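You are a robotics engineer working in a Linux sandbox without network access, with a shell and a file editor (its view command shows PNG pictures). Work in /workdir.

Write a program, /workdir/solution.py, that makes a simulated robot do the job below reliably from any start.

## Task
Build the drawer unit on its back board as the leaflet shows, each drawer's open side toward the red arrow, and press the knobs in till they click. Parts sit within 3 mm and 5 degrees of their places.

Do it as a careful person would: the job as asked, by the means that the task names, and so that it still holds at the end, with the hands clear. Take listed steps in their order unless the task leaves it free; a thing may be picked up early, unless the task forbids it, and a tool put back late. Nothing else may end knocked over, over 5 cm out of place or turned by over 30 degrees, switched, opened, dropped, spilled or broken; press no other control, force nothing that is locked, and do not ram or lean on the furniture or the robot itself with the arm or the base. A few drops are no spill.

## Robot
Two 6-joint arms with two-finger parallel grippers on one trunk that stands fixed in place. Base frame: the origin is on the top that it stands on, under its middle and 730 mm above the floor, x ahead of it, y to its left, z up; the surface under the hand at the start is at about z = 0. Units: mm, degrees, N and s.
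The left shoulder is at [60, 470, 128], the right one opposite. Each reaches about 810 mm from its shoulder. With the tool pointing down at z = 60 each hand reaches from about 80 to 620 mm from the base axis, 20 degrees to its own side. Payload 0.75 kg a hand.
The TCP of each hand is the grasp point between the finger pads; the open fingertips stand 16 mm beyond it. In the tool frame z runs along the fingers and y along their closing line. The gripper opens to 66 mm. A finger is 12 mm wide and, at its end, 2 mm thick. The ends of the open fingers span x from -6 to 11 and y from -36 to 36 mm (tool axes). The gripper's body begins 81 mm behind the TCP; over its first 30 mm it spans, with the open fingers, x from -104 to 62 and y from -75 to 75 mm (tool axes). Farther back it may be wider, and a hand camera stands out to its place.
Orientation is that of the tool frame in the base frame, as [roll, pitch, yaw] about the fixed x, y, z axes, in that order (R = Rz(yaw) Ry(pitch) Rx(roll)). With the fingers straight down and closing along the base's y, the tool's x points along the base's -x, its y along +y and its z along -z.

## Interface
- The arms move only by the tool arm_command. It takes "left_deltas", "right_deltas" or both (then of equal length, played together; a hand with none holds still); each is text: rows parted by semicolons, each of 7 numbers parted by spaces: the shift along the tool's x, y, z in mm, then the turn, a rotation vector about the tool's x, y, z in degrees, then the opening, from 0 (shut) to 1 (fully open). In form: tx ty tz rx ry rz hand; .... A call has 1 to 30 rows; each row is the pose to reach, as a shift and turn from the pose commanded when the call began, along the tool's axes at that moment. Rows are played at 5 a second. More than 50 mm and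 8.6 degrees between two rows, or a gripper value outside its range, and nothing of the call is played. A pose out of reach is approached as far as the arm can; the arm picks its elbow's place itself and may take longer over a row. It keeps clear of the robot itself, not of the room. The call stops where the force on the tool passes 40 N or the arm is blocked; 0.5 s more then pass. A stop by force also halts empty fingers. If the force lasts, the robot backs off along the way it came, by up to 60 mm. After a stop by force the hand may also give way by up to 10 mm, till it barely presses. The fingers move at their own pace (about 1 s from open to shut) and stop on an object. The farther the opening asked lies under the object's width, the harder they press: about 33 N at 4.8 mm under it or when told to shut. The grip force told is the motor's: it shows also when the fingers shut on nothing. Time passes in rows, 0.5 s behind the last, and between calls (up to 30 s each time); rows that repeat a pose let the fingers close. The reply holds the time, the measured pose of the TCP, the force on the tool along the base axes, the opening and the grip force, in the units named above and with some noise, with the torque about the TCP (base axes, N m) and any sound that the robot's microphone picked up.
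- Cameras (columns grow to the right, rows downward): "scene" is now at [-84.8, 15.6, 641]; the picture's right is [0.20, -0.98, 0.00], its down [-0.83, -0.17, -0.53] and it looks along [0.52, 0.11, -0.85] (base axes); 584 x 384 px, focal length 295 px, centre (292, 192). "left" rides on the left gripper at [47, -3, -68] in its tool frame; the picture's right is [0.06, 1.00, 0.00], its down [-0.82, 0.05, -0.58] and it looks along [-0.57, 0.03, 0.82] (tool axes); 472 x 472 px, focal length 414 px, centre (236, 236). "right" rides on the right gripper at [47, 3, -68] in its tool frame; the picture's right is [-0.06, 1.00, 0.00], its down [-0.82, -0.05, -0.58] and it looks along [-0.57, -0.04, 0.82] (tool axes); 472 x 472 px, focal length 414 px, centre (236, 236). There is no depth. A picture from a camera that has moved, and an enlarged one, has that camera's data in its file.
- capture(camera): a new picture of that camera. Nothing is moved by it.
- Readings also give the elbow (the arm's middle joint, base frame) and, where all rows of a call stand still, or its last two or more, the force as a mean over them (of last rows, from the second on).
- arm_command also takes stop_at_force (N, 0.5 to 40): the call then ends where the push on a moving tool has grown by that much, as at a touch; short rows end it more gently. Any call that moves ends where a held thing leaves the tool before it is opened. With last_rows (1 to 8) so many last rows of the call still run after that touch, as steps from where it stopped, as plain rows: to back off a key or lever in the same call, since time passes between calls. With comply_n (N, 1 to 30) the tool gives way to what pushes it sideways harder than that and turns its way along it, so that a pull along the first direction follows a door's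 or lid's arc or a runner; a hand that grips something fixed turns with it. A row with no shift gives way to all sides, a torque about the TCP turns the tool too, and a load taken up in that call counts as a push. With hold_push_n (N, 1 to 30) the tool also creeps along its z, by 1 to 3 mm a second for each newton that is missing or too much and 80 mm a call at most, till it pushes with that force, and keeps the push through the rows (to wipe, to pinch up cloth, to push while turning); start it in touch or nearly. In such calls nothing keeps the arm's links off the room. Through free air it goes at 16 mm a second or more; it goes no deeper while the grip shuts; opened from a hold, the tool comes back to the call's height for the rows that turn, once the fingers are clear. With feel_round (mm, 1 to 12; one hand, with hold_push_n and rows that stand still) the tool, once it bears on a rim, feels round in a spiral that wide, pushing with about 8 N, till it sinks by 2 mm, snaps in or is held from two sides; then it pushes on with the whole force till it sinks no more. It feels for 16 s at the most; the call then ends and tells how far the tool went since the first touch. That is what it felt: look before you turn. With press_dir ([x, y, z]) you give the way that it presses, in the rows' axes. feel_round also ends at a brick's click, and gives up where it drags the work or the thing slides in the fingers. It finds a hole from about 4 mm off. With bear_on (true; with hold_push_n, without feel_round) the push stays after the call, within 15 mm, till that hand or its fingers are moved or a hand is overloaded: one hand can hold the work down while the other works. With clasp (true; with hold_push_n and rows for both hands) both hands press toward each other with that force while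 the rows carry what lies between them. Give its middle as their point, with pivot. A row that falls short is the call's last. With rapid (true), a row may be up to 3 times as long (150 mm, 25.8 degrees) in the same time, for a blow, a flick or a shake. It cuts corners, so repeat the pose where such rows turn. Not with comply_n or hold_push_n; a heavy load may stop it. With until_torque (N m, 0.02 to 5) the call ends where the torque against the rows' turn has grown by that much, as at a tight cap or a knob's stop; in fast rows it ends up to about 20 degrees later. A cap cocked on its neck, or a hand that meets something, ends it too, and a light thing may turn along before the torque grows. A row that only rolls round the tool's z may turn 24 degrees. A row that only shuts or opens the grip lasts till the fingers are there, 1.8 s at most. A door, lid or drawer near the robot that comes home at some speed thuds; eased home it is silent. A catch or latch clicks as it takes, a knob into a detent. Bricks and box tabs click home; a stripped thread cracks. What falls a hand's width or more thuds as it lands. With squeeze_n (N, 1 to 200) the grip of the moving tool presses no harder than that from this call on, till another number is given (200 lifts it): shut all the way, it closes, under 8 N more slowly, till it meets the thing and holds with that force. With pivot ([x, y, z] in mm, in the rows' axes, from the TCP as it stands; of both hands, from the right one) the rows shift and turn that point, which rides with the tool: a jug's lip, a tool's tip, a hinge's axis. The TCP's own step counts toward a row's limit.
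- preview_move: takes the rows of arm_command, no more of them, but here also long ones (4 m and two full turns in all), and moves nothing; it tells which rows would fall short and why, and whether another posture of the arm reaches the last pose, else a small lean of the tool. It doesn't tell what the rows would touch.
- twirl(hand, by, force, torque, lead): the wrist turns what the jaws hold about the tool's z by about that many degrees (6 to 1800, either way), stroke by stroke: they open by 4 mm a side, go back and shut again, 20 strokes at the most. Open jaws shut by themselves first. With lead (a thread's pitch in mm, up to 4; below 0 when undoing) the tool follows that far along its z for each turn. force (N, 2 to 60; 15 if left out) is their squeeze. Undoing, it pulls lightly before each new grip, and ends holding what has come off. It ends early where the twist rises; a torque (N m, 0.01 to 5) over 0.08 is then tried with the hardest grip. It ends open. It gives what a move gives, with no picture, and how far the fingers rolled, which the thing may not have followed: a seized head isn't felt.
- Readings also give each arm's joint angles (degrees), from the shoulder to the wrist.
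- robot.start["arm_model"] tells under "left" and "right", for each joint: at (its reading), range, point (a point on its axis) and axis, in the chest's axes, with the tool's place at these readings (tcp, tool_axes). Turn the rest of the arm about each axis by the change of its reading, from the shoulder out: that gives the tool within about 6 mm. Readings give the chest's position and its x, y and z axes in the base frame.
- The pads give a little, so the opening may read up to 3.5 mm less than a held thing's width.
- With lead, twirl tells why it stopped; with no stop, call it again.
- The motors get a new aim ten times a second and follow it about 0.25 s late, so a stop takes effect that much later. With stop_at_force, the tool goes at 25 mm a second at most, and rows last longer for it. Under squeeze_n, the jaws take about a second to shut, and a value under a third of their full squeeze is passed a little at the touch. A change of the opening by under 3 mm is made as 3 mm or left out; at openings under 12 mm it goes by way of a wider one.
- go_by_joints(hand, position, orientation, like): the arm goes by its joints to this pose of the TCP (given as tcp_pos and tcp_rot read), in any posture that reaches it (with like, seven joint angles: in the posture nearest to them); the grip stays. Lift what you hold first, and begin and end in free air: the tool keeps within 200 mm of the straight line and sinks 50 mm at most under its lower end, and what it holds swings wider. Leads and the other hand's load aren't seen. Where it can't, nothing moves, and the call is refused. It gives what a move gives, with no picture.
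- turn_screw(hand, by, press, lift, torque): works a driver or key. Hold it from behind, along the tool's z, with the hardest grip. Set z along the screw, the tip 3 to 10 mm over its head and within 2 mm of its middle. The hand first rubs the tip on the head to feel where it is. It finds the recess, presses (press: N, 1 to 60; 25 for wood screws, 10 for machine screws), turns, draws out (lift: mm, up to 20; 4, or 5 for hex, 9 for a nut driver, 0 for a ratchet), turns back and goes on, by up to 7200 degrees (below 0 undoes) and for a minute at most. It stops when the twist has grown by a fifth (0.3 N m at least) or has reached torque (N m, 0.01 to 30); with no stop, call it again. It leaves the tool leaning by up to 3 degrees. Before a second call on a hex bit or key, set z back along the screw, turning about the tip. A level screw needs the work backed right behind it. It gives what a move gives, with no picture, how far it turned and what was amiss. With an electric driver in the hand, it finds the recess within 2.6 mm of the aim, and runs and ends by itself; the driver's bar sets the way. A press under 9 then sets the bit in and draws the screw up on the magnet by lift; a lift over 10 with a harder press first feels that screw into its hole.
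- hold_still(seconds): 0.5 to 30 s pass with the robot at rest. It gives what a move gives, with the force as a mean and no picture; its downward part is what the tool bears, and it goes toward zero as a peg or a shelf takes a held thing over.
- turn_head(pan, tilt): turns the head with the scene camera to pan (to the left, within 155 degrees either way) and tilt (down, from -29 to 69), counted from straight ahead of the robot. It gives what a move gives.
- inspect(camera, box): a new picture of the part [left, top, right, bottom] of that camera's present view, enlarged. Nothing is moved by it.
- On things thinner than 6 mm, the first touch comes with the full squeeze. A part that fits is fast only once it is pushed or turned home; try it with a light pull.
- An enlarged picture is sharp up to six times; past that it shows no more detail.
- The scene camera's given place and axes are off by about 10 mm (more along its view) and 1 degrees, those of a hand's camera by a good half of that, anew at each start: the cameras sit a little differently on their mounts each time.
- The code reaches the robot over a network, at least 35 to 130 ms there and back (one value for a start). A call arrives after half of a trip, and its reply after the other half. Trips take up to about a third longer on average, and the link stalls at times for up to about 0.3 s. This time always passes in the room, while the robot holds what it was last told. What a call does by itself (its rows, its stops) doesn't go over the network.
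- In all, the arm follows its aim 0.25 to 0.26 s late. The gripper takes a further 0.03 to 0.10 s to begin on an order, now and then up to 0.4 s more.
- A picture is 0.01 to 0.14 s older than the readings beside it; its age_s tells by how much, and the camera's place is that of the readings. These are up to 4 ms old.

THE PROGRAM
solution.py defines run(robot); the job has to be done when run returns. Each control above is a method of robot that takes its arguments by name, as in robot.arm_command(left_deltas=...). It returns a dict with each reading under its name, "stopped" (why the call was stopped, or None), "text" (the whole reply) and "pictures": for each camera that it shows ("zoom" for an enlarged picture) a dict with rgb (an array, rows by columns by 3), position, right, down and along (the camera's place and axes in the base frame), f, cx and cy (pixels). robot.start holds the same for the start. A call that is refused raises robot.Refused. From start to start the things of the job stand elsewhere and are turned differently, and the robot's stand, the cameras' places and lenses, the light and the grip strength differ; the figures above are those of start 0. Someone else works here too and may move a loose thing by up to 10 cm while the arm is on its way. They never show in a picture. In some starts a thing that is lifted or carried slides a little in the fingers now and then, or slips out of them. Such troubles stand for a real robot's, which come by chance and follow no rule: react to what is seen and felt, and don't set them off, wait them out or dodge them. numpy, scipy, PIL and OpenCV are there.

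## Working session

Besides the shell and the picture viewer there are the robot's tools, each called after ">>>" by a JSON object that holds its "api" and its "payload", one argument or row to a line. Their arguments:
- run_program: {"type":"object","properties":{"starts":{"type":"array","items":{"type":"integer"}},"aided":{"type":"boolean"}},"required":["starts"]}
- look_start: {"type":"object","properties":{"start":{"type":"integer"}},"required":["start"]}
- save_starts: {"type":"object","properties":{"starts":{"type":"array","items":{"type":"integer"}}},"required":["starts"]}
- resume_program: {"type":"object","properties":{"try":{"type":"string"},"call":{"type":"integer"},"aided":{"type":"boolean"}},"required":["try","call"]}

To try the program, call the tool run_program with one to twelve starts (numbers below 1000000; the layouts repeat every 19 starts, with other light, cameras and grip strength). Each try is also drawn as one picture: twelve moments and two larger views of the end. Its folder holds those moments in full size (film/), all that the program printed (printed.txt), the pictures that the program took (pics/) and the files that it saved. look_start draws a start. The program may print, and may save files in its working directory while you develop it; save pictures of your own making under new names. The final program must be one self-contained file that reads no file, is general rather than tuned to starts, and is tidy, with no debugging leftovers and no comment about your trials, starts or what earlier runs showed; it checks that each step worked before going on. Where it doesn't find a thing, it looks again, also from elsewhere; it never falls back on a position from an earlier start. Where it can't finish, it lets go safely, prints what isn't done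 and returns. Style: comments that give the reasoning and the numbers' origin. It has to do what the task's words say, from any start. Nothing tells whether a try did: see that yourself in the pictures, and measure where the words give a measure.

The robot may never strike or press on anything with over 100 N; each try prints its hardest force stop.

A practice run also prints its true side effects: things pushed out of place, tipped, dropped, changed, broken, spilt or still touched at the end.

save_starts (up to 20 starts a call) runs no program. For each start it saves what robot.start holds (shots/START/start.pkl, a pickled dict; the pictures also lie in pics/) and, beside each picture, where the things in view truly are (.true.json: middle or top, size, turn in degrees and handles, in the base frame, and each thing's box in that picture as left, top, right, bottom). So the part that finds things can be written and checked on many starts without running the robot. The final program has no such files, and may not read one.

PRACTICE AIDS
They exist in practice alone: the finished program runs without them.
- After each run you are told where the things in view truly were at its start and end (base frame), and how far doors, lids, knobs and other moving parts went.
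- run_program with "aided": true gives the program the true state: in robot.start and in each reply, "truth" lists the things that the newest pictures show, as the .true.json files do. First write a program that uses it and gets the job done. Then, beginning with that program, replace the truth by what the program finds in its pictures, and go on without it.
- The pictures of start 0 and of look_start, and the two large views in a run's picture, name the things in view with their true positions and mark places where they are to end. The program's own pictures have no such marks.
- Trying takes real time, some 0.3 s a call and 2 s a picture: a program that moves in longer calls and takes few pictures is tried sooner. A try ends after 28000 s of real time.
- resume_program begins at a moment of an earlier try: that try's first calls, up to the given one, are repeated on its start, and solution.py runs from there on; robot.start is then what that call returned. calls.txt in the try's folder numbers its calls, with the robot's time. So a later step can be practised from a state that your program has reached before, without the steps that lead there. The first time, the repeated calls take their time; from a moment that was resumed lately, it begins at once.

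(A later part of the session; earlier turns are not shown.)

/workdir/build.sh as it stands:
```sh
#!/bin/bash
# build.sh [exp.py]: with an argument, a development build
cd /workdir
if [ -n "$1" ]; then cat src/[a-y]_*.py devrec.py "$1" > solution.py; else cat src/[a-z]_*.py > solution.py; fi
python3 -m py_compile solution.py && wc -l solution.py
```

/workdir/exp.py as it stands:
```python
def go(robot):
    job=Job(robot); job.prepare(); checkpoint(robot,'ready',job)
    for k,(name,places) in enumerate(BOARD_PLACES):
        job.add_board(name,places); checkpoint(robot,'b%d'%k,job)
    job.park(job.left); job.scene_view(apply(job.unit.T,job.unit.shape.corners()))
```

```bash
cd /workdir && cat src/e_rig.py src/f_find.py src/g_kinds.py
```

```text
# ---------------------------------------------------------------- the robot as a whole
class Trouble(Exception):
    """A step did not work."""


def clearance(points, things, enough=30.0):
    """The least distance from the points to the things' boxes; below 0 where they are inside."""
    for thing in things:
        local, boxes = apply(inv(thing.T), points), np.array(thing.shape.boxes)
        local = local[((local > boxes[:, 0].min(0) - enough) & (local < boxes[:, 1].max(0) + enough)).all(1)]
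        if len(local):
            outside = np.maximum(boxes[:, :1] - local, local - boxes[:, 1:])
            enough = min(enough, (np.linalg.norm(np.maximum(outside, 0), axis=2) + np.minimum(outside.max(2), 0)).min())
    return enough


class Rig:
    """Both arms and the cameras, and the things on the table that they have to keep clear of."""

    def __init__(self, robot):
        self.robot = robot
        self.left, self.right = self.arms = [Arm(side, robot.start) for side in ("left", "right")]
        self.scene = View(robot.start["pictures"]["scene"])
        self.things = [Thing("pole", POLE, np.eye(4))]
        self.calibration = np.zeros(27)

    def other(self, arm):
        return self.right if arm is self.left else self.left

    def besides(self, *things):
        return [each for each in self.things if each not in things]

    # ---- moving
    def send(self, arm, aims, **options):
        """Plays joint commands; gives all that the robot told."""
        told = ""
        for part in np.array_split(aims, (len(aims) + 29) // 30):
            try:
                reply = self.robot.arm_command(**{arm.side + "_deltas": arm.rows(part)}, **options)
            except self.robot.Refused as refusal:
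                reply = dict(self.robot.hold_still(seconds=0.5), stopped=str(refusal))
            cut = reply["stopped"] or ("out of reach" in reply["text"] and "a row was out of reach")
            for each in self.arms:
                each.read(reply, lost=each is arm and bool(cut))
            if cut:
                raise Trouble("the %s arm stopped: %s" % (arm.side, cut))
            told += reply["text"]
        return told

    def move(self, arm, *goals, pace=1.0, settle=True):
        """Moves the tool along straight lines."""
        path = arm.path(goals, pace=pace)
        if path is None:
            raise Trouble("the %s hand can't reach a pose" % arm.side)
        self.send(arm, arm.aims(path, settle))

    def press(self, arm, steps):
        path = arm.pressing_path(steps)
        if path is None:
            raise Trouble("the %s hand can't reach a pose" % arm.side)
        return self.send(arm, arm.aims(path, settle=False))

    def room(self, arm, tool, opening, held=None, skip=()):
        """How far the hand at a pose, with what it holds, stays from the table, the things and the other hand."""
        points = hand_shape(round(opening), True).cloud()
        if held:
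            points = np.r_[points, apply(held.T, held.shape.cloud())]
        points, other = apply(tool, points), self.other(arm)
        things = self.besides(*skip) + [Thing("hand", hand_shape(round(other.opening), True), other.tool)]
        return min(clearance(points, things), points[:, 2].min() + 5)       # touching the mat does no harm

    def travel(self, arm, goal, settle=True):
        """Swings the arm to a pose in free air, as high over the things between as it has to."""
        def room(q):
            return self.room(arm, arm.tool_at(q), max(arm.opening, arm.aim_opening * (not arm.held)), arm.held)

        arm.trim = arm.base
        q = arm.reach(goal)
        if q is not None:
            need = min(15, room(arm.q) - 2, room(q) - 2)
            for hump in (0, 3, 6, 10, 15, 22, 30):
                path = arm.swing(q, hump)
                if all(min(room(b), room((a + b) / 2)) > need for a, b in zip([arm.q] + path, path)):
                    self.send(arm, arm.aims(path, settle))
                    return
        raise Trouble("the %s arm has no free way" % arm.side)

    def park(self, arm):
        """Takes the arm out of the other's way and out of the scene camera's sight of the work."""
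        spot = shift(*arm.shoulder + [240, 0, 132])
        if np.linalg.norm(arm.tool[:3, 3] - spot[:3, 3]) > 50:
            self.travel(arm, spot @ DOWN)

    def grip(self, arm, opening, rows=6, **options):
        arm.aim_opening = opening
        self.send(arm, [arm.q + arm.sag(arm.q)] * rows, **options)

    # ---- looking
    def hand_view(self, arm):
        view = View(self.robot.capture(camera=arm.side)["pictures"][arm.side])
        if not arm.looked:          # the pictures of the start were taken on the move
            arm.mount = arm.given_mount = inv(arm.reading) @ view.given
            arm.looked = True
        # The picture tells the camera's pose by the readings at that moment, more finely than a move's reply.
        slopes, miss = arm.toward(arm.q, view.given @ inv(arm.given_mount))
        arm.q = arm.q + np.linalg.solve(slopes.T @ slopes + 1e-4 * np.eye(6), slopes.T @ miss)
        view.T = arm.tool @ arm.mount
        return view

    def scene_view(self, points, margin=3):
        """An enlarged scene picture that holds the points."""
        pixels = self.scene.project(points)
        low = np.clip(pixels.min(0) - margin, 0, self.scene.size - 20)
        high = np.clip(pixels.max(0) + margin, low + 20, self.scene.size)
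        reply = self.robot.inspect(camera="scene", box=[int(v) for v in (*low, *high)])
        return View(reply["pictures"]["zoom"], self.scene.T)

    def measure(self, arm, thing, slack, scene=True, reach=10):
        """Fits a thing near the hand, the hand's own error and the held thing to fresh pictures.

        slack: how far the thing may be off, as a step in its frame. Gives the shares found of it and of the held thing.
        """
        views = [self.hand_view(arm)]
        tool, held = arm.tool, arm.held
        seen = [thing] + ([arm.load] if held else [])
        if scene:
            views.append(self.scene_view(np.concatenate([apply(t.T, t.shape.corners()) for t in seen])))
        # The calibration leaves about 1 mm and a quarter degree; between the pads a thing slides and swivels.
        spread = np.r_[slack, 1.2, 1.2, 1.2, 0.25, 0.25, 0.25, np.array([2, 0.5, 2, 0.7, 1.5, 0.7]) * bool(held)]

        @lru_cache(maxsize=1)
        def poses(*x):
            steps = np.zeros(18)
            steps[spread > 0] = x
            true = tool @ from_step(steps[6:12])
            return (true @ arm.mount, self.scene.T, thing.T @ from_step(steps[:6]),
                    true @ from_step(steps[12:]) @ held.T if held else None)

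        near = [t for t in self.besides(thing) if np.linalg.norm(t.T[:2, 3] - thing.T[:2, 3]) < 250] + [arm.hand]
        links = [(view, t.shape, lambda x, i=i, k=k: (poses(*x)[i], poses(*x)[2 + k]), near + [o for o in seen if o is not t])
                 for k, t in enumerate(seen) for i, view in enumerate(views)]
        fit = Fit(links, spread[spread > 0], [r for r in (16, 13, 10, 8, 6, 4, 2.5, 1.5) if r <= reach])
        shares = fit.hits.reshape(len(seen), -1).sum(1) / np.maximum(fit.expected.reshape(len(seen), -1).sum(1), 20)
        note('  measure', thing.name, fit.hits, fit.expected, fit.x)
        if shares.min() > 0.6:
            camera, _, thing.T, load = poses(*fit.x)
            arm.trim = camera @ inv(arm.mount) @ inv(tool) @ arm.trim
            if held:
                held.T = inv(arm.tool) @ load
        return shares

    # ---- calibrating
    def looking_at(self, arm, point, turned, height):
        """The upright tool pose at a height from which the hand's camera sees a point just above the fingers."""
        x, y, _ = point - arm.shoulder
        tool = turn(z=np.degrees(np.arctan2(y, x)) + turned) @ DOWN
        camera = tool @ arm.given_mount
        sight = camera[:3, :3] @ unit([0, -0.12, 1])
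        return shift(*(point + sight * (height + camera[2, 3] - point[2]) / sight[2] - camera[:3, 3])) @ tool

    def fit_fingers(self, arm, view):
        """Where the camera sits on the hand, from the fingers in its picture."""
        fingers = finger_shape(arm.opening)
        points, along = visible_edges(view, arm.given_mount, fingers, np.eye(4))
        trials = np.array([shift(x, y) for x in range(-18, 19) for y in range(-18, 19)])
        found = []
        for ahead in range(-30, 31, 2):
            relatives = shift(z=ahead) @ trials @ inv(arm.given_mount)
            scores = edge_scores(view, relatives, points[::3], along[::3], 2.0)
            found.append((scores.max(), inv(relatives[scores.argmax()])))
        fits = [(Fit([(view, fingers, lambda x: (mount @ from_step(x), np.eye(4)), ())], [5, 5, 5, 0.8, 0.8, 0.8]), mount)
                for _, mount in sorted(found, key=lambda f: -f[0])[:5]]
        fit, mount = max(fits, key=lambda f: f[0].share)
        note('  fingers', fit.share, to_step(inv(arm.given_mount) @ mount @ from_step(fit.x)))
        if fit.share > 0.8:
            arm.finger_fits.append((mount @ from_step(fit.x), fit.covariance))

    def sight(self, arm):
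        """Takes a hand picture of the things and calibrates with it; gives whether they were found."""
        view = self.hand_view(arm)
        if len(arm.finger_fits) < 2:
            self.fit_fingers(arm, view)
            self.calibrate()
            view.T = arm.tool @ arm.mount
        things = [t for t in self.things if t.name not in ("pole", "leaflet")
                  and view.shows(view.project(apply(t.T, t.shape.samples[::9, :3]))).mean() > 0.1]
        # Uncalibrated, the camera may point 6 degrees off and stand 30 mm off, which makes 130 pixels.
        for start in aim_view(view, things, [arm.hand], 130 if len(arm.sightings) < 2 else 60) if things else ():
            camera = lru_cache(maxsize=1)(lambda *x: start @ from_step(x))
            links = [(view, t.shape, lambda x, t=t: (camera(*x), t.T), [o for o in things if o is not t] + [arm.hand])
                     for t in things]
            fit = Fit(links, [15, 15, 15, 4, 4, 4], (20, 16, 13, 10, 7, 4, 2.5, 1.5))
            note('  sight', arm.side, fit.share, fit.hits.sum(), to_step(inv(camera(*fit.x)) @ view.T))
            if fit.share > 0.65 and fit.hits.sum() > 200:
                arm.sightings.append((arm.q, camera(*fit.x), fit.covariance))
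                self.calibrate()
                return True
        return False

    def calibrate(self):
        """The robot's place, the joints' offsets and the cameras' mounts that explain all sightings best."""
        slack = np.diag([0.5, 0.5, 0.5, 0.1, 0.1, 0.1]) ** 2        # what play in the joints leaves unexplained
        # By the interface: 10 mm and a degree for the scene camera, 2 to 6 degrees at a hand, half the first for a mount.
        spread = np.r_[12, 12, 1, [2, 0.8, 1, 2, 1.5, 3, 6, 6, 10, 0.6, 0.6, 0.6] * 2]

        def whitened(seen, reckoned, covariance):
            return np.linalg.solve(np.linalg.cholesky(covariance), to_step(inv(seen) @ reckoned))

        def misses(x):
            self.calibration, parts = x, [x / spread]
            for arm, own in zip(self.arms, x[3:].reshape(2, 12)):
                arm.base = arm.trim = flat(*x[:3])
                arm.offsets, arm.mount = own[:6], arm.given_mount @ from_step(own[6:])
                parts += [whitened(mount, arm.mount, covariance + slack / 9) for mount, covariance in arm.finger_fits]
                parts += [whitened(camera, arm.tool_at(q) @ arm.mount, covariance + slack) for q, camera, covariance in arm.sightings]
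            return np.concatenate(parts)

        x = least_squares(misses, self.calibration, max_nfev=6).x
        r = misses(least_squares(misses, x, loss="cauchy", f_scale=3, max_nfev=8).x)
        note('  calibration', self.calibration[:3], self.left.offsets, self.right.offsets, abs(r[27:]).max(initial=0))
        self.things[0].T = self.left.base


# ---------------------------------------------------------------- finding things in a picture
def best_of(view, shape, poses, others=()):
    """The share and pose of the best fit among some poses."""
    return max([settle(view, shape, T, others) for T in poses], key=lambda fit: fit[0], default=(0.0, None))


def inside(point, thing, margin=0.0):
    """Whether a point lies over a thing's footprint."""
    corners, local = thing.shape.corners(), apply(inv(thing.T), point)
    return ((local > corners.min(0) - margin) & (local < corners.max(0) + margin))[:2].all()


def find_drawers(view, middle, reach, others):
    """Drawers that stand on their backs. The hole lies off the middle of a front, which tells its way round."""
    drawers = []
    for T in search(view, DRAWER_FRONT, shift(*middle), reach, np.arange(0, 360, 12), 4, count=14):
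        if not any(inside(T[:3, 3], thing) for thing in others + drawers):
            share, T = best_of(view, DRAWER_FRONT, [T, T @ turn(z=180)])
            if share > 0.6:
                drawers.append(Thing("drawer", DRAWER, T))
    for drawer in drawers:
        rest = others + [each for each in drawers if each is not drawer]
        drawer.share, drawer.T = best_of(view, DRAWER, [drawer.T, drawer.T @ turn(z=180)], rest)
        drawer.shade = shade(view, drawer, rest)
    return [drawer for drawer in drawers if drawer.share > 0.75]


def shade(view, drawer, others):
    """How bright a front's rim is beside the pale wall under it. Glare can whiten the front's face, but not its rim."""
    ratios, eye = [], view.T[:3, 3]
    # Of the open side only the walls' edges show, so it serves only where no other side does.
    for yaw, depth, along in ((90, 28.5, 19), (-90, 28.5, 19), (180, 23.5, 23), (0, 23.5, 26)):
        side = drawer.T @ turn(z=yaw)
        if unit(eye - apply(side, [0, 0, 82])) @ side[:3, 1] > 0.12 and (yaw or not ratios):
            rim, wall = (apply(side, [[x, y, z] for x in np.linspace(-along, along, 7 if yaw else 2)])
                         for y, z in ((depth + 2.1, 81), (depth + 0.1, 45)))
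            free = ~hidden(wall, eye, others)
            ratios += list((view.colours(view.project(rim)).sum(1) / view.colours(view.project(wall)).sum(1))[free])
    return np.median(ratios) if ratios else np.nan


def brass(rgb):
    """Brass is a far deeper yellow than any of the woods."""
    red, green, blue = np.moveaxis(rgb + 1.0, -1, 0)
    return (blue < 0.42 * red) & (green > 0.55 * red) & (green < 1.05 * red) & (red > 35)


def find_knobs(view, others):
    """Knobs that lie on the table or stand in their strip."""
    found, pixel = [], np.linalg.norm(view.on_level(view.size / 2, 0) - view.T[:3, 3]) / view.f
    mask = brass(cv2.GaussianBlur(view.rgb, (0, 0), 1.0))
    for middle, area, _ in blobs(mask, 50 / pixel ** 2):
        reach = [np.sqrt(area) * pixel * 0.6 + 4] * 2
        for rest, yaws, height in ((LYING, np.arange(0, 360, 15), 9), (STANDING, [0], 30)):
            spot = view.on_level(middle, height) * [1, 1, 0]
            under = [thing.shape for thing in others if inside(spot, thing, 0 if rest is LYING else -5)]
            if under == ([] if rest is LYING else [STRIP]):
                frame = Shape().add(KNOB, rest)
                for T in search(view, frame, shift(*spot), reach, yaws, 1.5, count=4, apart=4):
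                    share, T = settle(view, frame, T, others, (3, 2, 1.5))
                    found.append((share, T @ rest))
    knobs = []
    for share, T in sorted(found, key=lambda f: -f[0]):
        head = apply(T, [0, 0, 20])
        if share > 0.5 and all(np.linalg.norm(apply(knob.T, [0, 0, 20]) - head) > 16 for knob in knobs):
            knobs.append(Thing("knob", KNOB, T))
            knobs[-1].share = share
    return knobs


# ---------------------------------------------------------------- how each kind of part is held and put in
class Kind:
    """A kind of part that goes straight down into a slot or cell with half a millimetre of play.

    The arm is good to about 1 mm only. So the part is leant until one lower corner leads, that corner is dipped
    well inside the opening and drawn against its walls, and the part is righted about it while the walls guide it.
    An entry row is: that corner's shift along and across the part (from its place, outward) and its height over the
    rim; the roll and pitch; how far the other end trails across; the push along, across and up in N; where the push
    acts (1 at the corner, -1 at the other end); and the rows of time that the step takes.
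    """

    def __init__(self, shape, half, top, rim, entry, sides=(1, -1), offsets=(0, 20, -20), ledge=None, depth=24):
        self.shape, self.half, self.top, self.rim, self.entry, self.ledge = shape, half, top, rim, entry, ledge
        self.corners = [np.array([i * half[0], j * half[1], 0]) for i in (1, -1) for j in sides]
        self.width = 2 * shape.corners()[:, 1].max()
        self.opening = min(self.width + 18, FULL_OPENING)
        # Grips from above across the part's y. Leaning the hand lengthens the arm's reach, so it is allowed at a cost.
        self.grips = sorted(((0.4 * abs(tilt) + 0.3 * (abs(x) - abs(offsets[0])),
                              shift(x, 0, top - depth) @ turn(y=tilt) @ turn(z=flip) @ DOWN @ shift(*-PAD))
                             for tilt in range(-40, 41, 10) for x in offsets for flip in (0, 180)), key=lambda g: g[0])

    def step(self, target, corner, along, across, up, roll=0, pitch=0, trail=0, push=(0, 0, 0), where=0, rows=1):
        """The part's pose for an entry row, with the push, its point and the rows."""
        i, j = np.sign(corner[:2])
        T = target @ shift(*(corner + [i * along, j * across, self.rim + up])) \
            @ turn(z=i * j * np.degrees(trail / (2 * self.half[0]))) @ turn(y=i * pitch) @ turn(x=-j * roll) @ shift(*-corner)
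        return T, target[:3, :3] @ (np.array(push) * [i, j, 1]), apply(T, corner * [where, 1, 1]), rows


# Rolled by 12 degrees, a 12 mm board wedges 3.6 mm deep in its groove, with both lower edges under the rim.
GROOVE_ENTRY = [(-5, -4.5, 5, 12, 4, 0, (0, 0, 0), 1, 3),
                (-5, -4, -1.5, 12, 4, 0, (0, 0, -1), 1, 3),
                (-4, 0, -3, 10, 4, 0, (0, 1.5, -2), 1, 3),
                (-3, 0, -4, 0, 4, 0, (0, 1.5, -2), 1, 5),
                (0, 0, -4, 0, 3.5, 0, (1.3, 1.5, -2), 1, 3),
                (0, 0, -5, 0, 0, 0, (1.3, 1, -2), 1, 5),
                (0, 0, -8, 0, 0, 0, (0.5, 0, -3), 0, 3),
                (0, 0, -8, 0, 0, 0, (0, 0, -3), 0, 2)]


def notch_entry(half, roll, pitch, out, push):
    """Into two notches, one end after the other; between them the leading end goes `out` and presses by `push`."""
    aside = 0.75 * half + 0.3
    return [(-1.6, -aside, 5, roll, pitch, 0, (0, 0, 0), 1, 3),
            (-1.6, -aside, -1.5, roll, pitch, 0, (0, 0, -1), 1, 3),
            (-1.6, 0, -2.7, roll, pitch, 0, (0, 1, -1.5), 1, 3),
            (out, 0, -2.7, roll, pitch * 0.6, aside * 0.7, (push, 0.7, -1.5), 1, 3),
            (out, 0, -2.7, roll, 0.3, aside * 0.7, (push, 0.7, -2), 0.3, 3),
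            (out, 0, -2.7, roll, -0.2, 0, (push, 1.3, -2.5), -0.3, 3),
            (out, 0, -4, 0, 0, 0, (push, 1, -2.5), 0, 6),
            (0, 0, -7, 0, 0, 0, (0, 0, -2), 0, 3)]


CELL_ENTRY = [(-2.5, -2.5, 5, 7, 6, 0, (0, 0, 0), 1, 3),
              (-2.5, -2.5, -3, 7, 6, 0, (0, 0, -0.5), 1, 3),
              (0, 0, -5, 7, 6, 0, (0.8, 0.8, -1), 1, 4),
              (0, 0, -6, 0, 0, 0, (0.7, 0.7, -1.5), 1, 5),
              (0.5, 0.5, -9, 0, 0, 0, (0, 0, -1), 0, 3)]

# A side board leans outward at a touch, so what goes between the two is shifted by a third of a notch's depth;
# the cross boards stand fast. These lead with their inner edge, since a push outward would tip a side board.
KINDS = {"side board": Kind(SIDE_BOARD, (71, 6), 83, GROOVE_DEPTH, GROOVE_ENTRY, offsets=(0, 20, -20, 40, -40)),
         "cross board": Kind(CROSS_BOARD, (96.5, 6), 83, 83, notch_entry(6, 12, 3, 1.4, 0), sides=(1,), ledge=GROOVE_DEPTH),
         "long divider": Kind(LONG_DIVIDER, (96.5, 3), 75, WALL_TOP, notch_entry(3, 15, 3, 1.4, 0)),
         "short divider": Kind(SHORT_DIVIDER, (54.5, 3), 75, WALL_TOP, notch_entry(3, 15, 5, 0, 1),
                               offsets=(26, -26), ledge=37.25),
         "drawer": Kind(DRAWER, (28.5, 23.5), FRONT_TOP, WALL_TOP, CELL_ENTRY, offsets=(0,), depth=10)}

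# The leaflet's steps 2 to 5, and its cells: each place with the ways round in which a part may take it.
BOARD_PLACES = [("side board", [flat(s * SIDE_X, 0, 90 * s, -GROOVE_DEPTH)]) for s in (1, -1)] \
    + [("cross board", [flat(0, s * CROSS_Y, 90 + 90 * s, -GROOVE_DEPTH)]) for s in (1, -1)] \
    + [("long divider", [flat(0, 0, yaw) for yaw in (0, 180)])] \
    + [("short divider", [flat(s * DIVIDER_X, 0, yaw) for yaw in (90, -90)]) for s in (1, -1)]
CELLS = [("dark" if (column + row) % 2 == 0 else "pale", shift(64 * (column - 1), 27 - 54 * row))
         for row in (0, 1) for column in (0, 1, 2)]
```

```bash
cd /workdir && cat src/h_job.py; cat devrec.py dv.py tw.py
```

```text
# ---------------------------------------------------------------- the job
TALLEST = BACK_THICK + FRONT_TOP        # a drawer's front in the unit; the knobs apart, nothing stands higher
ON_TABLE = (8, 8, 0, 0, 0, 8)           # how far a loose thing may be from where it was last seen
UNIT_SLACK = (1.5, 1.5, 0, 0, 0, 0.6)   # the back board lies loose, and creeps a little under the work


def region(x, y, z=(0, 110)):
    return np.array([[i, j, k] for i in x for j in y for k in z], float)


def raised(T, points, height):
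    """The pose straight above T at which none of the points lies under that height."""
    return shift(z=max(0.0, height - apply(T, points)[:, 2].min())) @ T


class Job(Rig):
    def __init__(self, robot):
        super().__init__(robot)
        self.unit, self.placed = None, []

    def named(self, name):
        return [thing for thing in self.things if thing.name == name]

    # ---- getting ready
    def prepare(self):
        self.robot.turn_head(pan=0, tilt=58)
        for arm in self.arms[::-1]:
            self.park(arm)
        self.scene = View(self.robot.capture(camera="scene")["pictures"]["scene"])
        self.find_back_board()
        self.find_fixtures()
        self.find_drawers()
        self.learn(self.right, [np.mean([each.T[:3, 3] for each in self.named("drawer") + self.named("strip") * 3], axis=0) + [0, 0, 30],
                                self.named("strip")[0].T[:3, 3] + [0, -60, 0]])
        self.learn(self.left, [apply(self.unit.T, [0, 12, 0]), self.named("cross board")[0].T[:3, 3] + [40, 0, 50]])

    def find_back_board(self):
        """Finds the back board, and by its known size the scene camera's true height and lean."""
        for T in search(self.scene, BACK_BOARD, flat(290, 50, 0, BACK_THICK), (240, 380), np.arange(0, 360, 6), 7, count=3):
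            view = self.scene_view(apply(T, BACK_BOARD.corners()), margin=12)
            T = settle(view, BACK_BOARD, T, reaches=(16, 12, 8, 5))[1]
            fit = Fit([(view, BACK_BOARD, lambda x: (view.T @ from_step(x), T), ())], [10, 10, 20, 1.5, 1.5, 1.5],
                      (10, 7, 4, 2.5, 1.5))
            note('back board', fit.share, T[:2, 3], heading(T), fit.x)
            if fit.share > 0.75:
                self.scene.T = view.T @ from_step(fit.x)
                self.unit = Thing("unit", BACK_BOARD, T)
                self.things.append(self.unit)
                return
        raise Trouble("the back board isn't to be seen")

    def find_fixtures(self):
        for name, shape, T, reach in (("rack", RACK, shift(330, 330), (150, 270)),
                                      ("leaflet", LEAFLET, shift(520, 50) @ LEAFLET_LEAN, (90, 280)),
                                      ("tray", TRAY, shift(330, -420), (120, 220)),
                                      ("strip", STRIP, shift(330, -250), (120, 220))):
            poses = search(self.scene, shape, T, reach, np.arange(-9, 9.1, 1.5), 4, count=3, apart=15)
            share, T = best_of(self.scene, shape, poses)
            if share > 0.5 and name != "leaflet":
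                share, T = settle(self.scene_view(apply(T, shape.corners()), margin=6), shape, T)
            note(name, share, T[:2, 3], heading(T))
            if share > 0.5 and name == "rack":
                self.things += [Thing(*board, T @ place) for board, place in zip(RACK_ORDER, RACK_PLACES)]
            elif share > 0.5:
                self.things.append(Thing(name, shape, T))

    def find_drawers(self):
        self.things = self.besides(*self.named("drawer"))
        view = self.scene_view(region((60, 570), (-330, 200), (0, 90)))
        drawers = find_drawers(view, (300, -50), (300, 330), list(self.things))
        note('drawers', [(d.T[:2, 3].round(), round(heading(d.T)), round(float(d.shade), 2)) for d in drawers])
        self.things += drawers

    def learn(self, arm, points):
        """Calibrates an arm: it looks at the first point from three sides, and once at each further one."""
        self.park(self.other(arm))
        for point, wanted in zip(points, range(3, 9)):
            for turned in (0, 60, -60, 30, -30, 90, -90):
                tool = self.looking_at(arm, point, turned, 200)
                if len(arm.sightings) < wanted and self.effort(arm, [tool], FULL_OPENING) < 20 \
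                        and self.room(arm, tool, FULL_OPENING) > 25:
                    self.travel(arm, tool)
                    self.sight(arm)
        if len(arm.sightings) < 2:
            raise Trouble("the %s hand's camera doesn't find the things" % arm.side)

    # ---- planning
    def effort(self, arm, tools, opening, skip=()):
        """How awkward the worst of some tool poses is: near full stretch, near the wrist's stop or near things."""
        if max(arm.stretch(tool) for tool in tools) > FULL_STRETCH - 4:
            return np.inf
        worst = 0.0
        for tool in tools:
            q = arm.reach(tool)
            room = -1 if q is None or abs(q[5]) > 160 else self.room(arm, tool, opening, skip=skip)
            if room < 1:
                return np.inf
            worst = max(worst, 0.4 * max(0, arm.stretch(tool) - 540) + 4 * max(0, 6 - room))
        return worst

    def lifted(self, arm, T, points, grip):
        """The tool pose that holds a thing over T, clear of all on the table; leant toward the arm if its reach needs it."""
        top = max(apply(thing.T, thing.shape.corners())[:, 2].max() for thing in self.things
                  if thing.name not in ("pole", "leaflet"))
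        axis = unit(np.cross(UP, arm.shoulder - T[:3, 3]))
        for tilt in range(0, 26, 5):
            tool = raised(pose(T[:3, 3], (turn(*axis * tilt) @ T)[:3, :3]), points, top + 14) @ grip
            if arm.stretch(tool) < FULL_STRETCH - 20:
                break
        return tool

    def above(self, arm, tool):
        """The pose over a grip at which the empty hand is clear of all."""
        return self.lifted(arm, tool @ shift(*PAD), [[0, 0, 12]], shift(*-PAD))

    def pick_effort(self, arm, kind, T, grip):
        return self.effort(arm, [T @ grip, self.above(arm, T @ grip), self.lifted(arm, T, kind.shape.corners(), grip)], kind.opening)

    def put_effort(self, arm, kind, grip, places):
        """The least effort to put a part that is held so into one of the places, with that place and leading corner."""
        ways = []
        for place in places:
            target = self.unit.T @ place
            seated = self.effort(arm, [shift(z=20 * (kind.shape is DRAWER)) @ target @ grip], kind.width + 8)
            for corner in kind.corners if seated < np.inf else ():
                first = kind.step(target, corner, *kind.entry[0])[0]
                tools = [shift(z=9) @ first @ grip, self.lifted(arm, first, kind.shape.corners(), grip), kind.step(target, corner, 0, 0, 0)[0] @ grip]
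                ways.append((max(seated, self.effort(arm, tools, kind.width)), place, corner))
        return min(ways + [(np.inf, None, None)], key=lambda way: way[0])

    def plan(self, arm, kind, T, rest):
        """The cheapest grip on a part at T, with its cost; rest(grip) is the effort of what is to follow."""
        best = np.inf, None
        for cost, grip in kind.grips:
            cost += self.pick_effort(arm, kind, T, grip) if cost < best[0] else 0
            cost += rest(grip) if cost < best[0] else 0
            best = min(best, (cost, grip), key=lambda way: way[0])
        return best

    # ---- taking and letting go
    def take(self, arm, thing, kind, grip):
        self.park(self.other(arm))
        arm.aim_opening = kind.opening
        self.travel(arm, self.above(arm, thing.T @ grip))
        slack = ON_TABLE if thing.shape is DRAWER else (3, 1, 0, 1, 0, 0.6)
        if self.measure(arm, thing, slack, scene=False, reach=13).min() < 0.6:
            raise Trouble("a %s isn't where it was" % thing.name)
        tool = thing.T @ grip
        self.move(arm, shift(z=25) @ tool, tool, pace=0.4)
        note('  at grip', to_step(inv(tool) @ arm.tool))
        if arm.tool[2, 3] > tool[2, 3] + 5:
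            raise Trouble("the fingers landed on something")
        between = inv(arm.tool) @ thing.T
        self.grip(arm, 0)
        note('  width', arm.opening)
        if not -4 < arm.opening - kind.width < 2:
            raise Trouble("the fingers didn't close on the %s" % thing.name)
        # The pads centre the thing between them and square it to them; its place along them stays.
        step = to_step(between @ grip) * [1, 0, 1, 0, 1, 0]
        arm.held = Thing(thing.name, thing.shape, from_step(step) @ inv(grip))
        self.things.remove(thing)
        self.move(arm, shift(z=22) @ arm.tool, pace=0.3, settle=False)
        self.move(arm, self.lifted(arm, thing.T, thing.shape.corners(), grip), pace=0.8, settle=False)

    def let_go(self, arm, opening):
        self.grip(arm, opening, rows=4)
        arm.held = None
        self.move(arm, self.above(arm, arm.tool), pace=0.5, settle=False)

    # ---- putting a part in
    def height(self, arm, kind, place):
        """How high the held part's highest lower corner is over its seat."""
        return max(apply(inv(self.unit.T @ place) @ arm.load.T, [corner, -corner])[:, 2].max() for corner in kind.corners)

    def play(self, arm, kind, place, corner, rows):
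        steps = [kind.step(self.unit.T @ place, corner, *row) for row in rows]
        self.press(arm, [(T @ inv(arm.held.T), *rest) for T, *rest in steps])
        note('  played', to_step(inv(self.unit.T @ place) @ arm.load.T), arm.force)

    def check(self, arm, place):
        if self.measure(arm, self.unit, UNIT_SLACK).min() < 0.6:
            raise Trouble("the unit or the held part isn't where it should be")
        note('  off', to_step(inv(self.unit.T @ place) @ arm.load.T))

    def insert(self, arm, kind, places):
        effort, place, corner = self.put_effort(arm, kind, inv(arm.held.T), places)
        note('insert', arm.held.name, effort, corner)
        if effort == np.inf:
            raise Trouble("the %s can't be brought to its place" % arm.held.name)

        def over(height):
            return shift(z=height) @ kind.step(self.unit.T @ place, corner, *kind.entry[0])[0]

        self.travel(arm, self.lifted(arm, over(0), kind.shape.corners(), inv(arm.held.T)), settle=False)
        for attempt in range(4):
            self.move(arm, over(9) @ inv(arm.held.T), pace=0.8 if attempt == 0 else 0.3)
            self.check(arm, place)
            self.play(arm, kind, place, corner, kind.entry)
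            self.check(arm, place)
            if self.height(arm, kind, place) < kind.rim - 3.5:
                break
            self.move(arm, shift(z=12) @ arm.tool, pace=0.2, settle=False)
        else:
            raise Trouble("the %s doesn't go in" % arm.held.name)
        self.lower(arm, kind, place, corner)
        shape = arm.held.shape
        self.let_go(arm, kind.width + 8)
        self.placed.append((kind, place))
        self.unit.shape = Shape().add(self.unit.shape).add(shape, place)

    def lower(self, arm, kind, place, corner):
        def at(height, push=(0, 0, -1), rows=1):
            return 0, 0, height - kind.rim, 0, 0, 0, push, 0, rows

        if kind.shape is DRAWER:
            self.play(arm, kind, place, corner, [at(12, (0, 0, 0), 10), at(12, (0, 0, 0), 2)])
            self.check(arm, place)
            return
        for goal in ([kind.ledge - 5] if kind.ledge else []) + [0]:
            for attempt in range(4):
                way = self.height(arm, kind, place) - goal
                if attempt == 0 and way > 1:
                    self.play(arm, kind, place, corner, [at(goal + 8, rows=int(way / 7) + 1)] * int(way > 10) + [at(goal, rows=4), at(goal, rows=2)])
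                elif way > 1.2:
                    self.play(arm, kind, place, corner, [at(goal + 2, (x, y, -1), 2) for x, y in
                                                         ((0, 1.5), (0, -1.5), (1.5, 0), (-1.5, 0), (0, 1.5), (0, -1.5))] + [at(goal, rows=3)])
                else:
                    break
                self.check(arm, place)
                if self.height(arm, kind, place) < goal + (2.5 if goal else 1.2):
                    break
            else:
                raise Trouble("the %s sticks" % arm.held.name)

    def add_board(self, name, places):
        arm, kind = self.left, KINDS[name]
        ways = [(*self.plan(arm, kind, thing.T, lambda grip: self.put_effort(arm, kind, grip, places)[0]), thing)
                for thing in self.named(name)]
        cost, grip, thing = min(ways, key=lambda way: way[0])
        note('take', name, cost, grip is not None and to_step(inv(DOWN) @ grip), 't', self.robot.t)
        if grip is None:
            raise Trouble("the %s is out of reach" % name)
        self.take(arm, thing, kind, grip)
        self.insert(arm, kind, places)

    def spots(self, thing):
        """Free places on the table for a drawer, those that both arms reach best first."""
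        ring = np.array([[42 * np.cos(a), 42 * np.sin(a), z] for a in np.arange(12) * np.pi / 6 for z in (5, 85)])
        spots = [np.array([x, y, 0]) for x in range(100, 480, 25) for y in range(-200, 260, 25)]
        spots.sort(key=lambda spot: max(np.linalg.norm(spot - arm.shoulder) for arm in self.arms))
        others = self.besides(thing)
        return [spot for spot in spots if clearance(spot + np.r_[ring, ring / [2, 2, 1]], others) > 15][:40]

    def plan_drawer(self, drawers, place):
        """The cheapest way to a cell: (cost, arm, drawer, grip, spot). With a spot, the other arm goes on from there."""
        kind, best = KINDS["drawer"], (np.inf, None, None, None, None)

        @lru_cache(maxsize=None)
        def put(arm, k):
            return self.put_effort(arm, kind, kind.grips[k][1], [place])[0]

        def direct(arm, T):
            return self.plan(arm, kind, T, lambda grip: put(arm, [g is grip for _, g in kind.grips].index(True)))

        for arm in self.arms:
            for drawer in drawers:
                cost, grip = direct(arm, drawer.T)
                best = min(best, (cost, arm, drawer, grip, None), key=lambda way: way[0])
        # Going by way of a spot is worth it only where the straight way is very awkward.
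        for arm in self.arms[::-1] if best[0] > 35 else ():
            cost, drawer = min([(self.plan(arm, kind, each.T, lambda grip: 0)[0], each) for each in drawers], key=lambda way: way[0])
            tries = [flat(*spot[:2], yaw) for spot in self.spots(drawer) for yaw in (0, 45, 90, 135)] if cost < np.inf else []
            others, self.things = self.things, self.besides(drawer)
            onward = sorted([(direct(self.other(arm), spot)[0], k) for k, spot in enumerate(tries)])
            self.things = others
            for later, k in onward:
                if 30 + later + cost < best[0]:
                    first, grip = self.plan(arm, kind, drawer.T, lambda grip: self.pick_effort(arm, kind, tries[k], grip))
                    best = min(best, (30 + later + first, arm, drawer, grip, tries[k]), key=lambda way: way[0])
        return best


# ---- development only
import pickle, time, os, traceback
np.set_printoptions(suppress=True, linewidth=170, precision=2)
class Rec:
    def __init__(s, robot):
        s.r = robot; s.start = robot.start; s.Refused = robot.Refused; s.log = []; s.n = 0; s.t = robot.start.get('t', 0); s.truth = robot.start.get('truth')
    def __getattr__(s, name):
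        f = getattr(s.__dict__['r'], name)
        def g(**k):
            s.n += 1
            r = f(**k); s.t = r.get('t', s.t)
            if r.get('truth'): s.truth = r['truth']
            s.log.append((s.n, name, k, {a: b for a, b in r.items() if a != 'pictures'}))
            return r
        return g
    def save(s): pickle.dump(s.log, open('calls.pkl', 'wb')); pickle.dump(dict(s.start), open('start.pkl', 'wb'))
def truth_things(robot):
    t = robot.truth
    if isinstance(t, dict): t = t.get('things', t.get('scene'))
    return t
import sys, types
def _register():
    if __name__ not in sys.modules or not hasattr(sys.modules[__name__], 'Rig'):
        m = types.ModuleType(__name__); m.__dict__.update(globals()); sys.modules[__name__] = m
def checkpoint(robot, name, state):
    _register(); names = {id(v): k for k, v in globals().items() if isinstance(v, Shape)}
    class P(pickle.Pickler):
        def persistent_id(s, o):
            if isinstance(o, Rec): return 'robot'
            return names.get(id(o))
        def reducer_override(s, o):
            if isinstance(o, View):
                d = dict(o.__dict__); d['maps'] = {}; d['rgb'] = d['rgb'].astype(np.uint8)
                return (_mkview, (d,))
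            return NotImplemented
    with open('ck_%03d_%s.pkl' % (robot.n + getattr(robot, 'n0', 0) if False else robot.n, name), 'wb') as f: P(f).dump(state)
    note('checkpoint', name, 'after call', robot.n, 't', robot.t)
def _mkview(d):
    v = View.__new__(View); v.__dict__.update(d); v.rgb = v.rgb.astype(np.float32); return v
def restore(robot, path):
    class U(pickle.Unpickler):
        def persistent_load(s, k): return robot if k == 'robot' else globals()[k]
        def find_class(s, m, n): return globals()[n] if n in globals() and not m.startswith(('numpy', 'builtins', 'scipy')) else super().find_class(m, n)
    robot.n = int(os.path.basename(path).split('_')[1])
    return U(open(path, 'rb')).load()
def run(robot):
    robot = Rec(robot); t0 = time.time()
    try: go(robot)
    except Exception as e: note(traceback.format_exc()); print(repr(e))
    robot.save(); print('real %.0f sim %.0f calls %d' % (time.time() - t0, robot.t, robot.n))
def note(*a):
    with open('notes.txt', 'a') as f: print(*[('%.2f' % x if isinstance(x, float) else x) for x in a], file=f)
# offline helpers
import glob,pickle,json,sys,time
for f in sorted(glob.glob('/workdir/src/[a-y]_*.py')): exec(compile(open(f).read(),f,'exec'))
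np.set_printoptions(suppress=True,linewidth=170,precision=2)
def loadpic(f):
    f=f[:-4] if f.endswith('.png') else f
    j=json.load(open(f+'.json')); j['rgb']=cv2.imread(f+'.png')[:,:,::-1].copy(); return j
def overlay(view,items,scale=2,others=(),cam=None):
    im=cv2.resize(view.rgb.astype(np.uint8),None,fx=scale,fy=scale,interpolation=cv2.INTER_CUBIC)
    cam=view.T if cam is None else cam
    for k,t in enumerate(items):
        p,a=visible_edges(view,cam,t.shape,t.T,[o for o in [*items,*others] if o is not t],2)
        for u in view.pixels(apply(inv(cam)@t.T,p))*scale:
            cv2.circle(im,(int((u[0]-.5)*16),int((u[1]-.5)*16)),10,[(255,0,0),(0,255,255),(0,80,255),(255,0,255)][k%4],-1,cv2.LINE_AA,4)
    return im
def sheet(ims,cols,path='/workdir/tmp/a.png'):
    h=max(i.shape[0] for i in ims);w=max(i.shape[1] for i in ims); M=np.zeros((h*((len(ims)+cols-1)//cols),w*cols,3),np.uint8)
    for k,i in enumerate(ims): M[(k//cols)*h:(k//cols)*h+i.shape[0],(k%cols)*w:(k%cols)*w+i.shape[1]]=i
    cv2.imwrite(path,M[:,:,::-1])
class Replay:
    """Gives back the replies of a run, whatever is asked."""
    class Refused(Exception): pass
    def __init__(s,folder):
        s.folder=folder; s.log=pickle.load(open(folder+'/calls.pkl','rb')); s.k=0
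        n=int(folder.rstrip('/').split('start')[-1])
        if os.path.exists(folder+'/start.pkl'): s.start=pickle.load(open(folder+'/start.pkl','rb'))
        else: s.start=pickle.load(open(f'/workdir/shots/{n}/start.pkl','rb'))
        s.files=sorted(f for f in glob.glob(folder+'/pics/*.png') if '/000_' not in f); s.p=0
    def __getattr__(s,name):
        def g(**k):
            n,nm,kk,r=s.log[s.k]; s.k+=1; assert nm==name,(n,nm,name)
            r=dict(r)
            if name in('capture','inspect'):
                r['pictures']={kk['camera'] if name=='capture' else 'zoom':loadpic(s.files[s.p])}; s.p+=1
            return r
        return g
import os
def note(*a):
    print(*[('%.2f' % x if isinstance(x, float) else x) for x in a])
from dv import *
L=pickle.load(open('tmp/layouts.pkl','rb'))
class R: pass
def world(n):
    r=R(); r.start=pickle.load(open(f'shots/{n}/start.pkl','rb')); r.t=0; j=Job(r); th=L[n]
    b=[t for t in th if 'back' in t['name']][0]; j.unit=Thing('unit',BACK_BOARD,flat(*b['centre'][:2],b['yaw'],18)@shift(y=-12.5)); j.things.append(j.unit)
    ry=[t for t in th if 'divider' in t['name'] or 'side' in t['name']][0]['centre'][1]
    j.things+=[Thing(a,s,shift(330,ry)@T) for (a,s),T in zip(RACK_ORDER,RACK_PLACES)]
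    for t in th:
        if 'drawer' in t['name']: d=Thing('drawer',DRAWER,flat(*t['centre'][:2],t['yaw'])); d.shade=.4 if 'dark' in t['name'] else 1; j.things.append(d)
    j.things+=[Thing('strip',STRIP,shift(335,ry-600)),Thing('tray',TRAY,shift(330,ry-760)),Thing('leaflet',LEAFLET,shift(490,b['centre'][1]+20)@LEAFLET_LEAN)]
    for a in j.arms: a.q=a.reach(shift(300,a.shoulder[1],260)@DOWN)
    return j
if __name__=='__main__':
  for n in range(19):
    j=world(n); t=time.time(); out=[]
    for name,places in BOARD_PLACES:
        kind=KINDS[name]; arm=j.left
        cost,grip,thing=min([(*j.plan(arm,kind,th.T,lambda g:j.put_effort(arm,kind,g,places)[0]),th) for th in j.named(name)],key=lambda w:w[0])
        out.append('%.0f/%s'%(cost,grip is not None and int(round(180-lean(grip)))))
        j.things.remove(thing); j.unit.shape=Shape().add(j.unit.shape).add(kind.shape,places[0])
    print(n,out,'%.1fs'%(time.time()-t))
```

```bash
cd /workdir && ./build.sh exp.py && timeout 500 python3 tw.py
```

```text
1412 solution.py
0 ['7/0', '0/0', '7/0', '0/0', '0/0', '0/0', '0/0'] 0.7s
1 ['7/0', '0/0', '7/0', '0/0', '0/0', '0/0', '0/0'] 0.7s
2 ['7/0', '0/0', '7/0', '0/0', '0/0', '0/0', '0/0'] 0.7s
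3 ['7/0', '0/0', '7/0', '0/0', '0/0', '0/0', '0/0'] 0.8s
4 ['7/0', '0/0', '8/0', '0/0', '0/0', '0/0', '0/0'] 0.8s
5 ['7/0', '0/0', '7/0', '0/0', '0/0', '0/0', '0/0'] 0.7s
6 ['7/0', '0/0', '7/0', '0/0', '0/0', '0/0', '0/0'] 0.7s
7 ['7/0', '0/0', '7/0', '0/0', '0/0', '0/0', '0/0'] 0.8s
8 ['7/0', '0/0', '7/0', '0/0', '0/0', '0/0', '0/0'] 0.7s
9 ['7/0', '0/0', '7/0', '0/0', '0/0', '0/0', '0/0'] 0.7s
10 ['7/0', '0/0', '7/0', '0/0', '0/0', '0/0', '0/0'] 0.7s
11 ['7/0', '0/0', '7/0', '0/0', '0/0', '0/0', '0/0'] 0.8s
12 ['7/0', '0/0', '7/0', '0/0', '0/0', '0/0', '0/0'] 0.7s
13 ['7/0', '0/0', '7/0', '0/0', '0/0', '0/0', '0/0'] 0.7s
14 ['7/0', '8/20', '7/0', '6/0', '0/0', '0/0', '0/0'] 0.9s
15 ['40/10', '0/0', '19/10', '2/0', '3/0', '10/10', '0/0'] 4.0s
16 ['38/10', '0/0', '16/10', '2/0', '3/0', '8/0', '0/0'] 3.7s
17 ['7/0', '0/0', '7/0', '0/0', '0/0', '0/0', '0/0'] 0.8s
18 ['7/0', '0/0', '7/0', '0/0', '0/0', '0/0', '0/0'] 0.7s
```

>>> {"api": "run_program", "payload": {
  "starts": [0,2,12,15]
}}

```text
start 0: the program ran to its end; ended at 125 s after 67 calls; force stops 0; side effects: cab side1 is still touched; picture: runs/015_start0/film.png
truly, at the start (base frame, mm): grooved back board middle [241.0, 149.0, 9.0], turned -15.0 degrees; short divider middle [207.0, 385.0, 46.0], turned -90.0 degrees; short divider middle [248.0, 385.0, 46.0], turned -90.0 degrees; long divider middle [289.0, 385.0, 46.0], turned -90.0 degrees; cross board middle [330.0, 385.0, 50.0], turned -90.0 degrees; cross board middle [371.0, 385.0, 50.0], turned -90.0 degrees; side board middle [412.0, 385.0, 50.0], turned -90.0 degrees; side board middle [453.0, 385.0, 50.0], turned -90.0 degrees; pale drawer middle [155.0, -26.0, 44.0], turned -102.0 degrees; dark drawer middle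 [170.0, -136.0, 44.0], turned -119.0 degrees; pale drawer middle [301.0, -169.0, 44.0], turned -86.0 degrees; dark drawer middle [274.0, -24.0, 44.0], turned -114.0 degrees; pale drawer middle [434.0, 46.0, 44.0], turned -83.0 degrees; dark drawer middle [425.0, -52.0, 44.0], turned -55.0 degrees; brass knob middle [210.0, -215.0, 23.0], turned 90.0 degrees; brass knob middle [220.0, -264.0, 9.0], turned 30.0 degrees
truly, at the end (base frame, mm): grooved back board middle [236.0, 150.0, 9.0], turned -14.0 degrees; short divider middle [207.0, 385.0, 46.0], turned -90.0 degrees; short divider middle [248.0, 385.0, 46.0], turned -90.0 degrees; cross board middle [330.0, 385.0, 50.0], turned -90.0 degrees; cross board middle [371.0, 385.0, 50.0], turned -90.0 degrees; side board middle [329.0, 114.0, 52.0], turned 76.0 degrees; side board middle [137.0, 162.0, 52.0], turned -104.0 degrees; pale drawer middle [155.0, -26.0, 44.0], turned -102.0 degrees; dark drawer middle [170.0, -136.0, 44.0], turned -119.0 degrees; pale drawer middle [301.0, -169.0, 44.0], turned -86.0 degrees; dark drawer middle [274.0, -24.0, 44.0], turned -114.0 degrees; pale drawer middle [434.0, 46.0, 44.0], turned -83.0 degrees; dark drawer middle [425.0, -52.0, 44.0], turned -55.0 degrees; brass knob middle [210.0, -215.0, 23.0], turned 90.0 degrees; brass knob middle [220.0, -264.0, 9.0], turned 30.0 degrees; brass knob middle [249.0, -306.0, 9.0], turned 14.0 degrees
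Trouble('the side board sticks')
real 173 sim 125 calls 67

start 2: the program ran to its end; ended at 104 s after 52 calls; force stops 0; side effects: cab side1 is still touched; picture: runs/015_start2/film.png
truly, at the start (base frame, mm): grooved back board middle [252.0, 99.0, 9.0], turned -87.0 degrees; short divider middle [207.0, 335.0, 46.0], turned -90.0 degrees; short divider middle [248.0, 335.0, 46.0], turned -90.0 degrees; long divider middle [289.0, 335.0, 46.0], turned -90.0 degrees; cross board middle [330.0, 335.0, 50.0], turned -90.0 degrees; cross board middle [371.0, 335.0, 50.0], turned -90.0 degrees; side board middle [412.0, 335.0, 50.0], turned -90.0 degrees; side board middle [453.0, 335.0, 50.0], turned -90.0 degrees; pale drawer middle [121.0, -76.0, 44.0], turned 32.0 degrees; dark drawer middle [212.0, -161.0, 44.0], turned -76.0 degrees; pale drawer middle [335.0, -203.0, 44.0], turned -83.0 degrees; dark drawer middle [318.0, -110.0, 44.0], turned -90.0 degrees; pale drawer middle [420.0, 6.0, 44.0], turned -89.0 degrees; dark drawer middle [420.0, -93.0, 44.0], turned -115.0 degrees; brass knob middle [210.0, -265.0, 23.0], turned 90.0 degrees; brass knob middle [207.0, -336.0, 9.0], turned -4.0 degrees
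truly, at the end (base frame, mm): grooved back board middle [248.0, 91.0, 9.0], turned -87.0 degrees; short divider middle [207.0, 335.0, 46.0], turned -90.0 degrees; short divider middle [248.0, 335.0, 46.0], turned -90.0 degrees; long divider middle [289.0, 335.0, 46.0], turned -90.0 degrees; cross board middle [330.0, 335.0, 50.0], turned -90.0 degrees; cross board middle [371.0, 335.0, 50.0], turned -90.0 degrees; side board middle [412.0, 335.0, 50.0], turned -90.0 degrees; side board middle [241.0, -9.0, 52.0], turned 3.0 degrees; pale drawer middle [121.0, -76.0, 44.0], turned 32.0 degrees; dark drawer middle [212.0, -161.0, 44.0], turned -76.0 degrees; pale drawer middle [335.0, -203.0, 44.0], turned -83.0 degrees; dark drawer middle [318.0, -110.0, 44.0], turned -90.0 degrees; dark drawer middle [420.0, -93.0, 44.0], turned -115.0 degrees; brass knob middle [210.0, -265.0, 23.0], turned 90.0 degrees; brass knob middle [207.0, -336.0, 9.0], turned -4.0 degrees; brass knob middle [310.0, -265.0, 23.0], turned 90.0 degrees
Trouble('the side board sticks')
real 145 sim 104 calls 52

start 12: the program ran to its end; ended at 201 s after 113 calls; force stops 0; side effects: cab shelf is still touched; picture: runs/015_start12/film.png
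truly, at the start (base frame, mm): grooved back board middle [270.0, 236.0, 9.0], turned 149.0 degrees; short divider middle [207.0, 485.0, 46.0], turned -90.0 degrees; short divider middle [248.0, 485.0, 46.0], turned -90.0 degrees; long divider middle [289.0, 485.0, 46.0], turned -90.0 degrees; cross board middle [330.0, 485.0, 50.0], turned -90.0 degrees; cross board middle [371.0, 485.0, 50.0], turned -90.0 degrees; side board middle [412.0, 485.0, 50.0], turned -90.0 degrees; side board middle [453.0, 485.0, 50.0], turned -90.0 degrees; pale drawer middle [30.0, 166.0, 44.0], turned -55.0 degrees; dark drawer middle [151.0, -21.0, 44.0], turned -79.0 degrees; pale drawer middle [304.0, -44.0, 44.0], turned -82.0 degrees; dark drawer middle [274.0, 39.0, 44.0], turned -85.0 degrees; pale drawer middle [389.0, 32.0, 44.0], turned -93.0 degrees; dark drawer middle [399.0, -59.0, 44.0], turned -93.0 degrees; brass knob middle [210.0, -115.0, 23.0], turned 90.0 degrees; brass knob middle [198.0, -206.0, 9.0], turned 109.0 degrees
truly, at the end (base frame, mm): grooved back board middle [268.0, 239.0, 9.0], turned 150.0 degrees; short divider middle [207.0, 485.0, 46.0], turned -90.0 degrees; short divider middle [248.0, 485.0, 46.0], turned -90.0 degrees; long divider middle [277.0, 253.0, 128.0], turned -30.0 degrees; cross board middle [303.0, 300.0, 52.0], turned 150.0 degrees; cross board middle [246.0, 201.0, 52.0], turned -30.0 degrees; side board middle [188.0, 299.0, 52.0], turned -120.0 degrees; side board middle [361.0, 200.0, 52.0], turned 60.0 degrees; pale drawer middle [30.0, 166.0, 44.0], turned -55.0 degrees; dark drawer middle [151.0, -21.0, 44.0], turned -79.0 degrees; pale drawer middle [304.0, -44.0, 44.0], turned -82.0 degrees; dark drawer middle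 [274.0, 39.0, 44.0], turned -85.0 degrees; pale drawer middle [389.0, 32.0, 44.0], turned -93.0 degrees; dark drawer middle [399.0, -59.0, 44.0], turned -93.0 degrees; brass knob middle [210.0, -115.0, 23.0], turned 90.0 degrees; brass knob middle [198.0, -206.0, 9.0], turned 109.0 degrees
Trouble("the unit or the held part isn't where it should be")
real 273 sim 201 calls 113

start 15: the program ran to its end; ended at 187 s after 93 calls; force stops 0; side effects: cab end1 is still touched; picture: runs/015_start15/film.png
truly, at the start (base frame, mm): grooved back board middle [274.0, 12.0, 9.0], turned -94.0 degrees; short divider middle [207.0, 285.0, 46.0], turned -90.0 degrees; short divider middle [248.0, 285.0, 46.0], turned -90.0 degrees; long divider middle [289.0, 285.0, 46.0], turned -90.0 degrees; cross board middle [330.0, 285.0, 50.0], turned -90.0 degrees; cross board middle [371.0, 285.0, 50.0], turned -90.0 degrees; side board middle [412.0, 285.0, 50.0], turned -90.0 degrees; side board middle [453.0, 285.0, 50.0], turned -90.0 degrees; pale drawer middle [107.0, -63.0, 44.0], turned -67.0 degrees; dark drawer middle [171.0, -234.0, 44.0], turned -76.0 degrees; pale drawer middle [344.0, -241.0, 44.0], turned -76.0 degrees; dark drawer middle [290.0, -156.0, 44.0], turned -96.0 degrees; pale drawer middle [431.0, -128.0, 44.0], turned -58.0 degrees; dark drawer middle [432.0, -240.0, 44.0], turned 162.0 degrees; brass knob middle [210.0, -315.0, 23.0], turned 90.0 degrees; brass knob middle [222.0, -363.0, 9.0], turned 61.0 degrees
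truly, at the end (base frame, mm): grooved back board middle [273.0, 16.0, 9.0], turned -92.0 degrees; short divider middle [207.0, 285.0, 46.0], turned -90.0 degrees; short divider middle [248.0, 285.0, 46.0], turned -90.0 degrees; long divider middle [289.0, 285.0, 46.0], turned -90.0 degrees; cross board middle [317.0, 14.0, 52.0], turned 88.0 degrees; cross board middle [204.0, 19.0, 63.0], turned -93.0 degrees; side board middle [257.0, -85.0, 52.0], turned -2.0 degrees; side board middle [264.0, 121.0, 52.0], turned 178.0 degrees; pale drawer middle [107.0, -63.0, 44.0], turned -67.0 degrees; dark drawer middle [171.0, -234.0, 44.0], turned -76.0 degrees; pale drawer middle [344.0, -241.0, 44.0], turned -76.0 degrees; dark drawer middle [290.0, -156.0, 44.0], turned -96.0 degrees; pale drawer middle [431.0, -128.0, 44.0], turned -58.0 degrees; dark drawer middle [432.0, -240.0, 44.0], turned 162.0 degrees; brass knob middle [210.0, -315.0, 23.0], turned 90.0 degrees; brass knob middle [222.0, -363.0, 9.0], turned 61.0 degrees
Trouble("the unit or the held part isn't where it should be")
real 237 sim 187 calls 93
```

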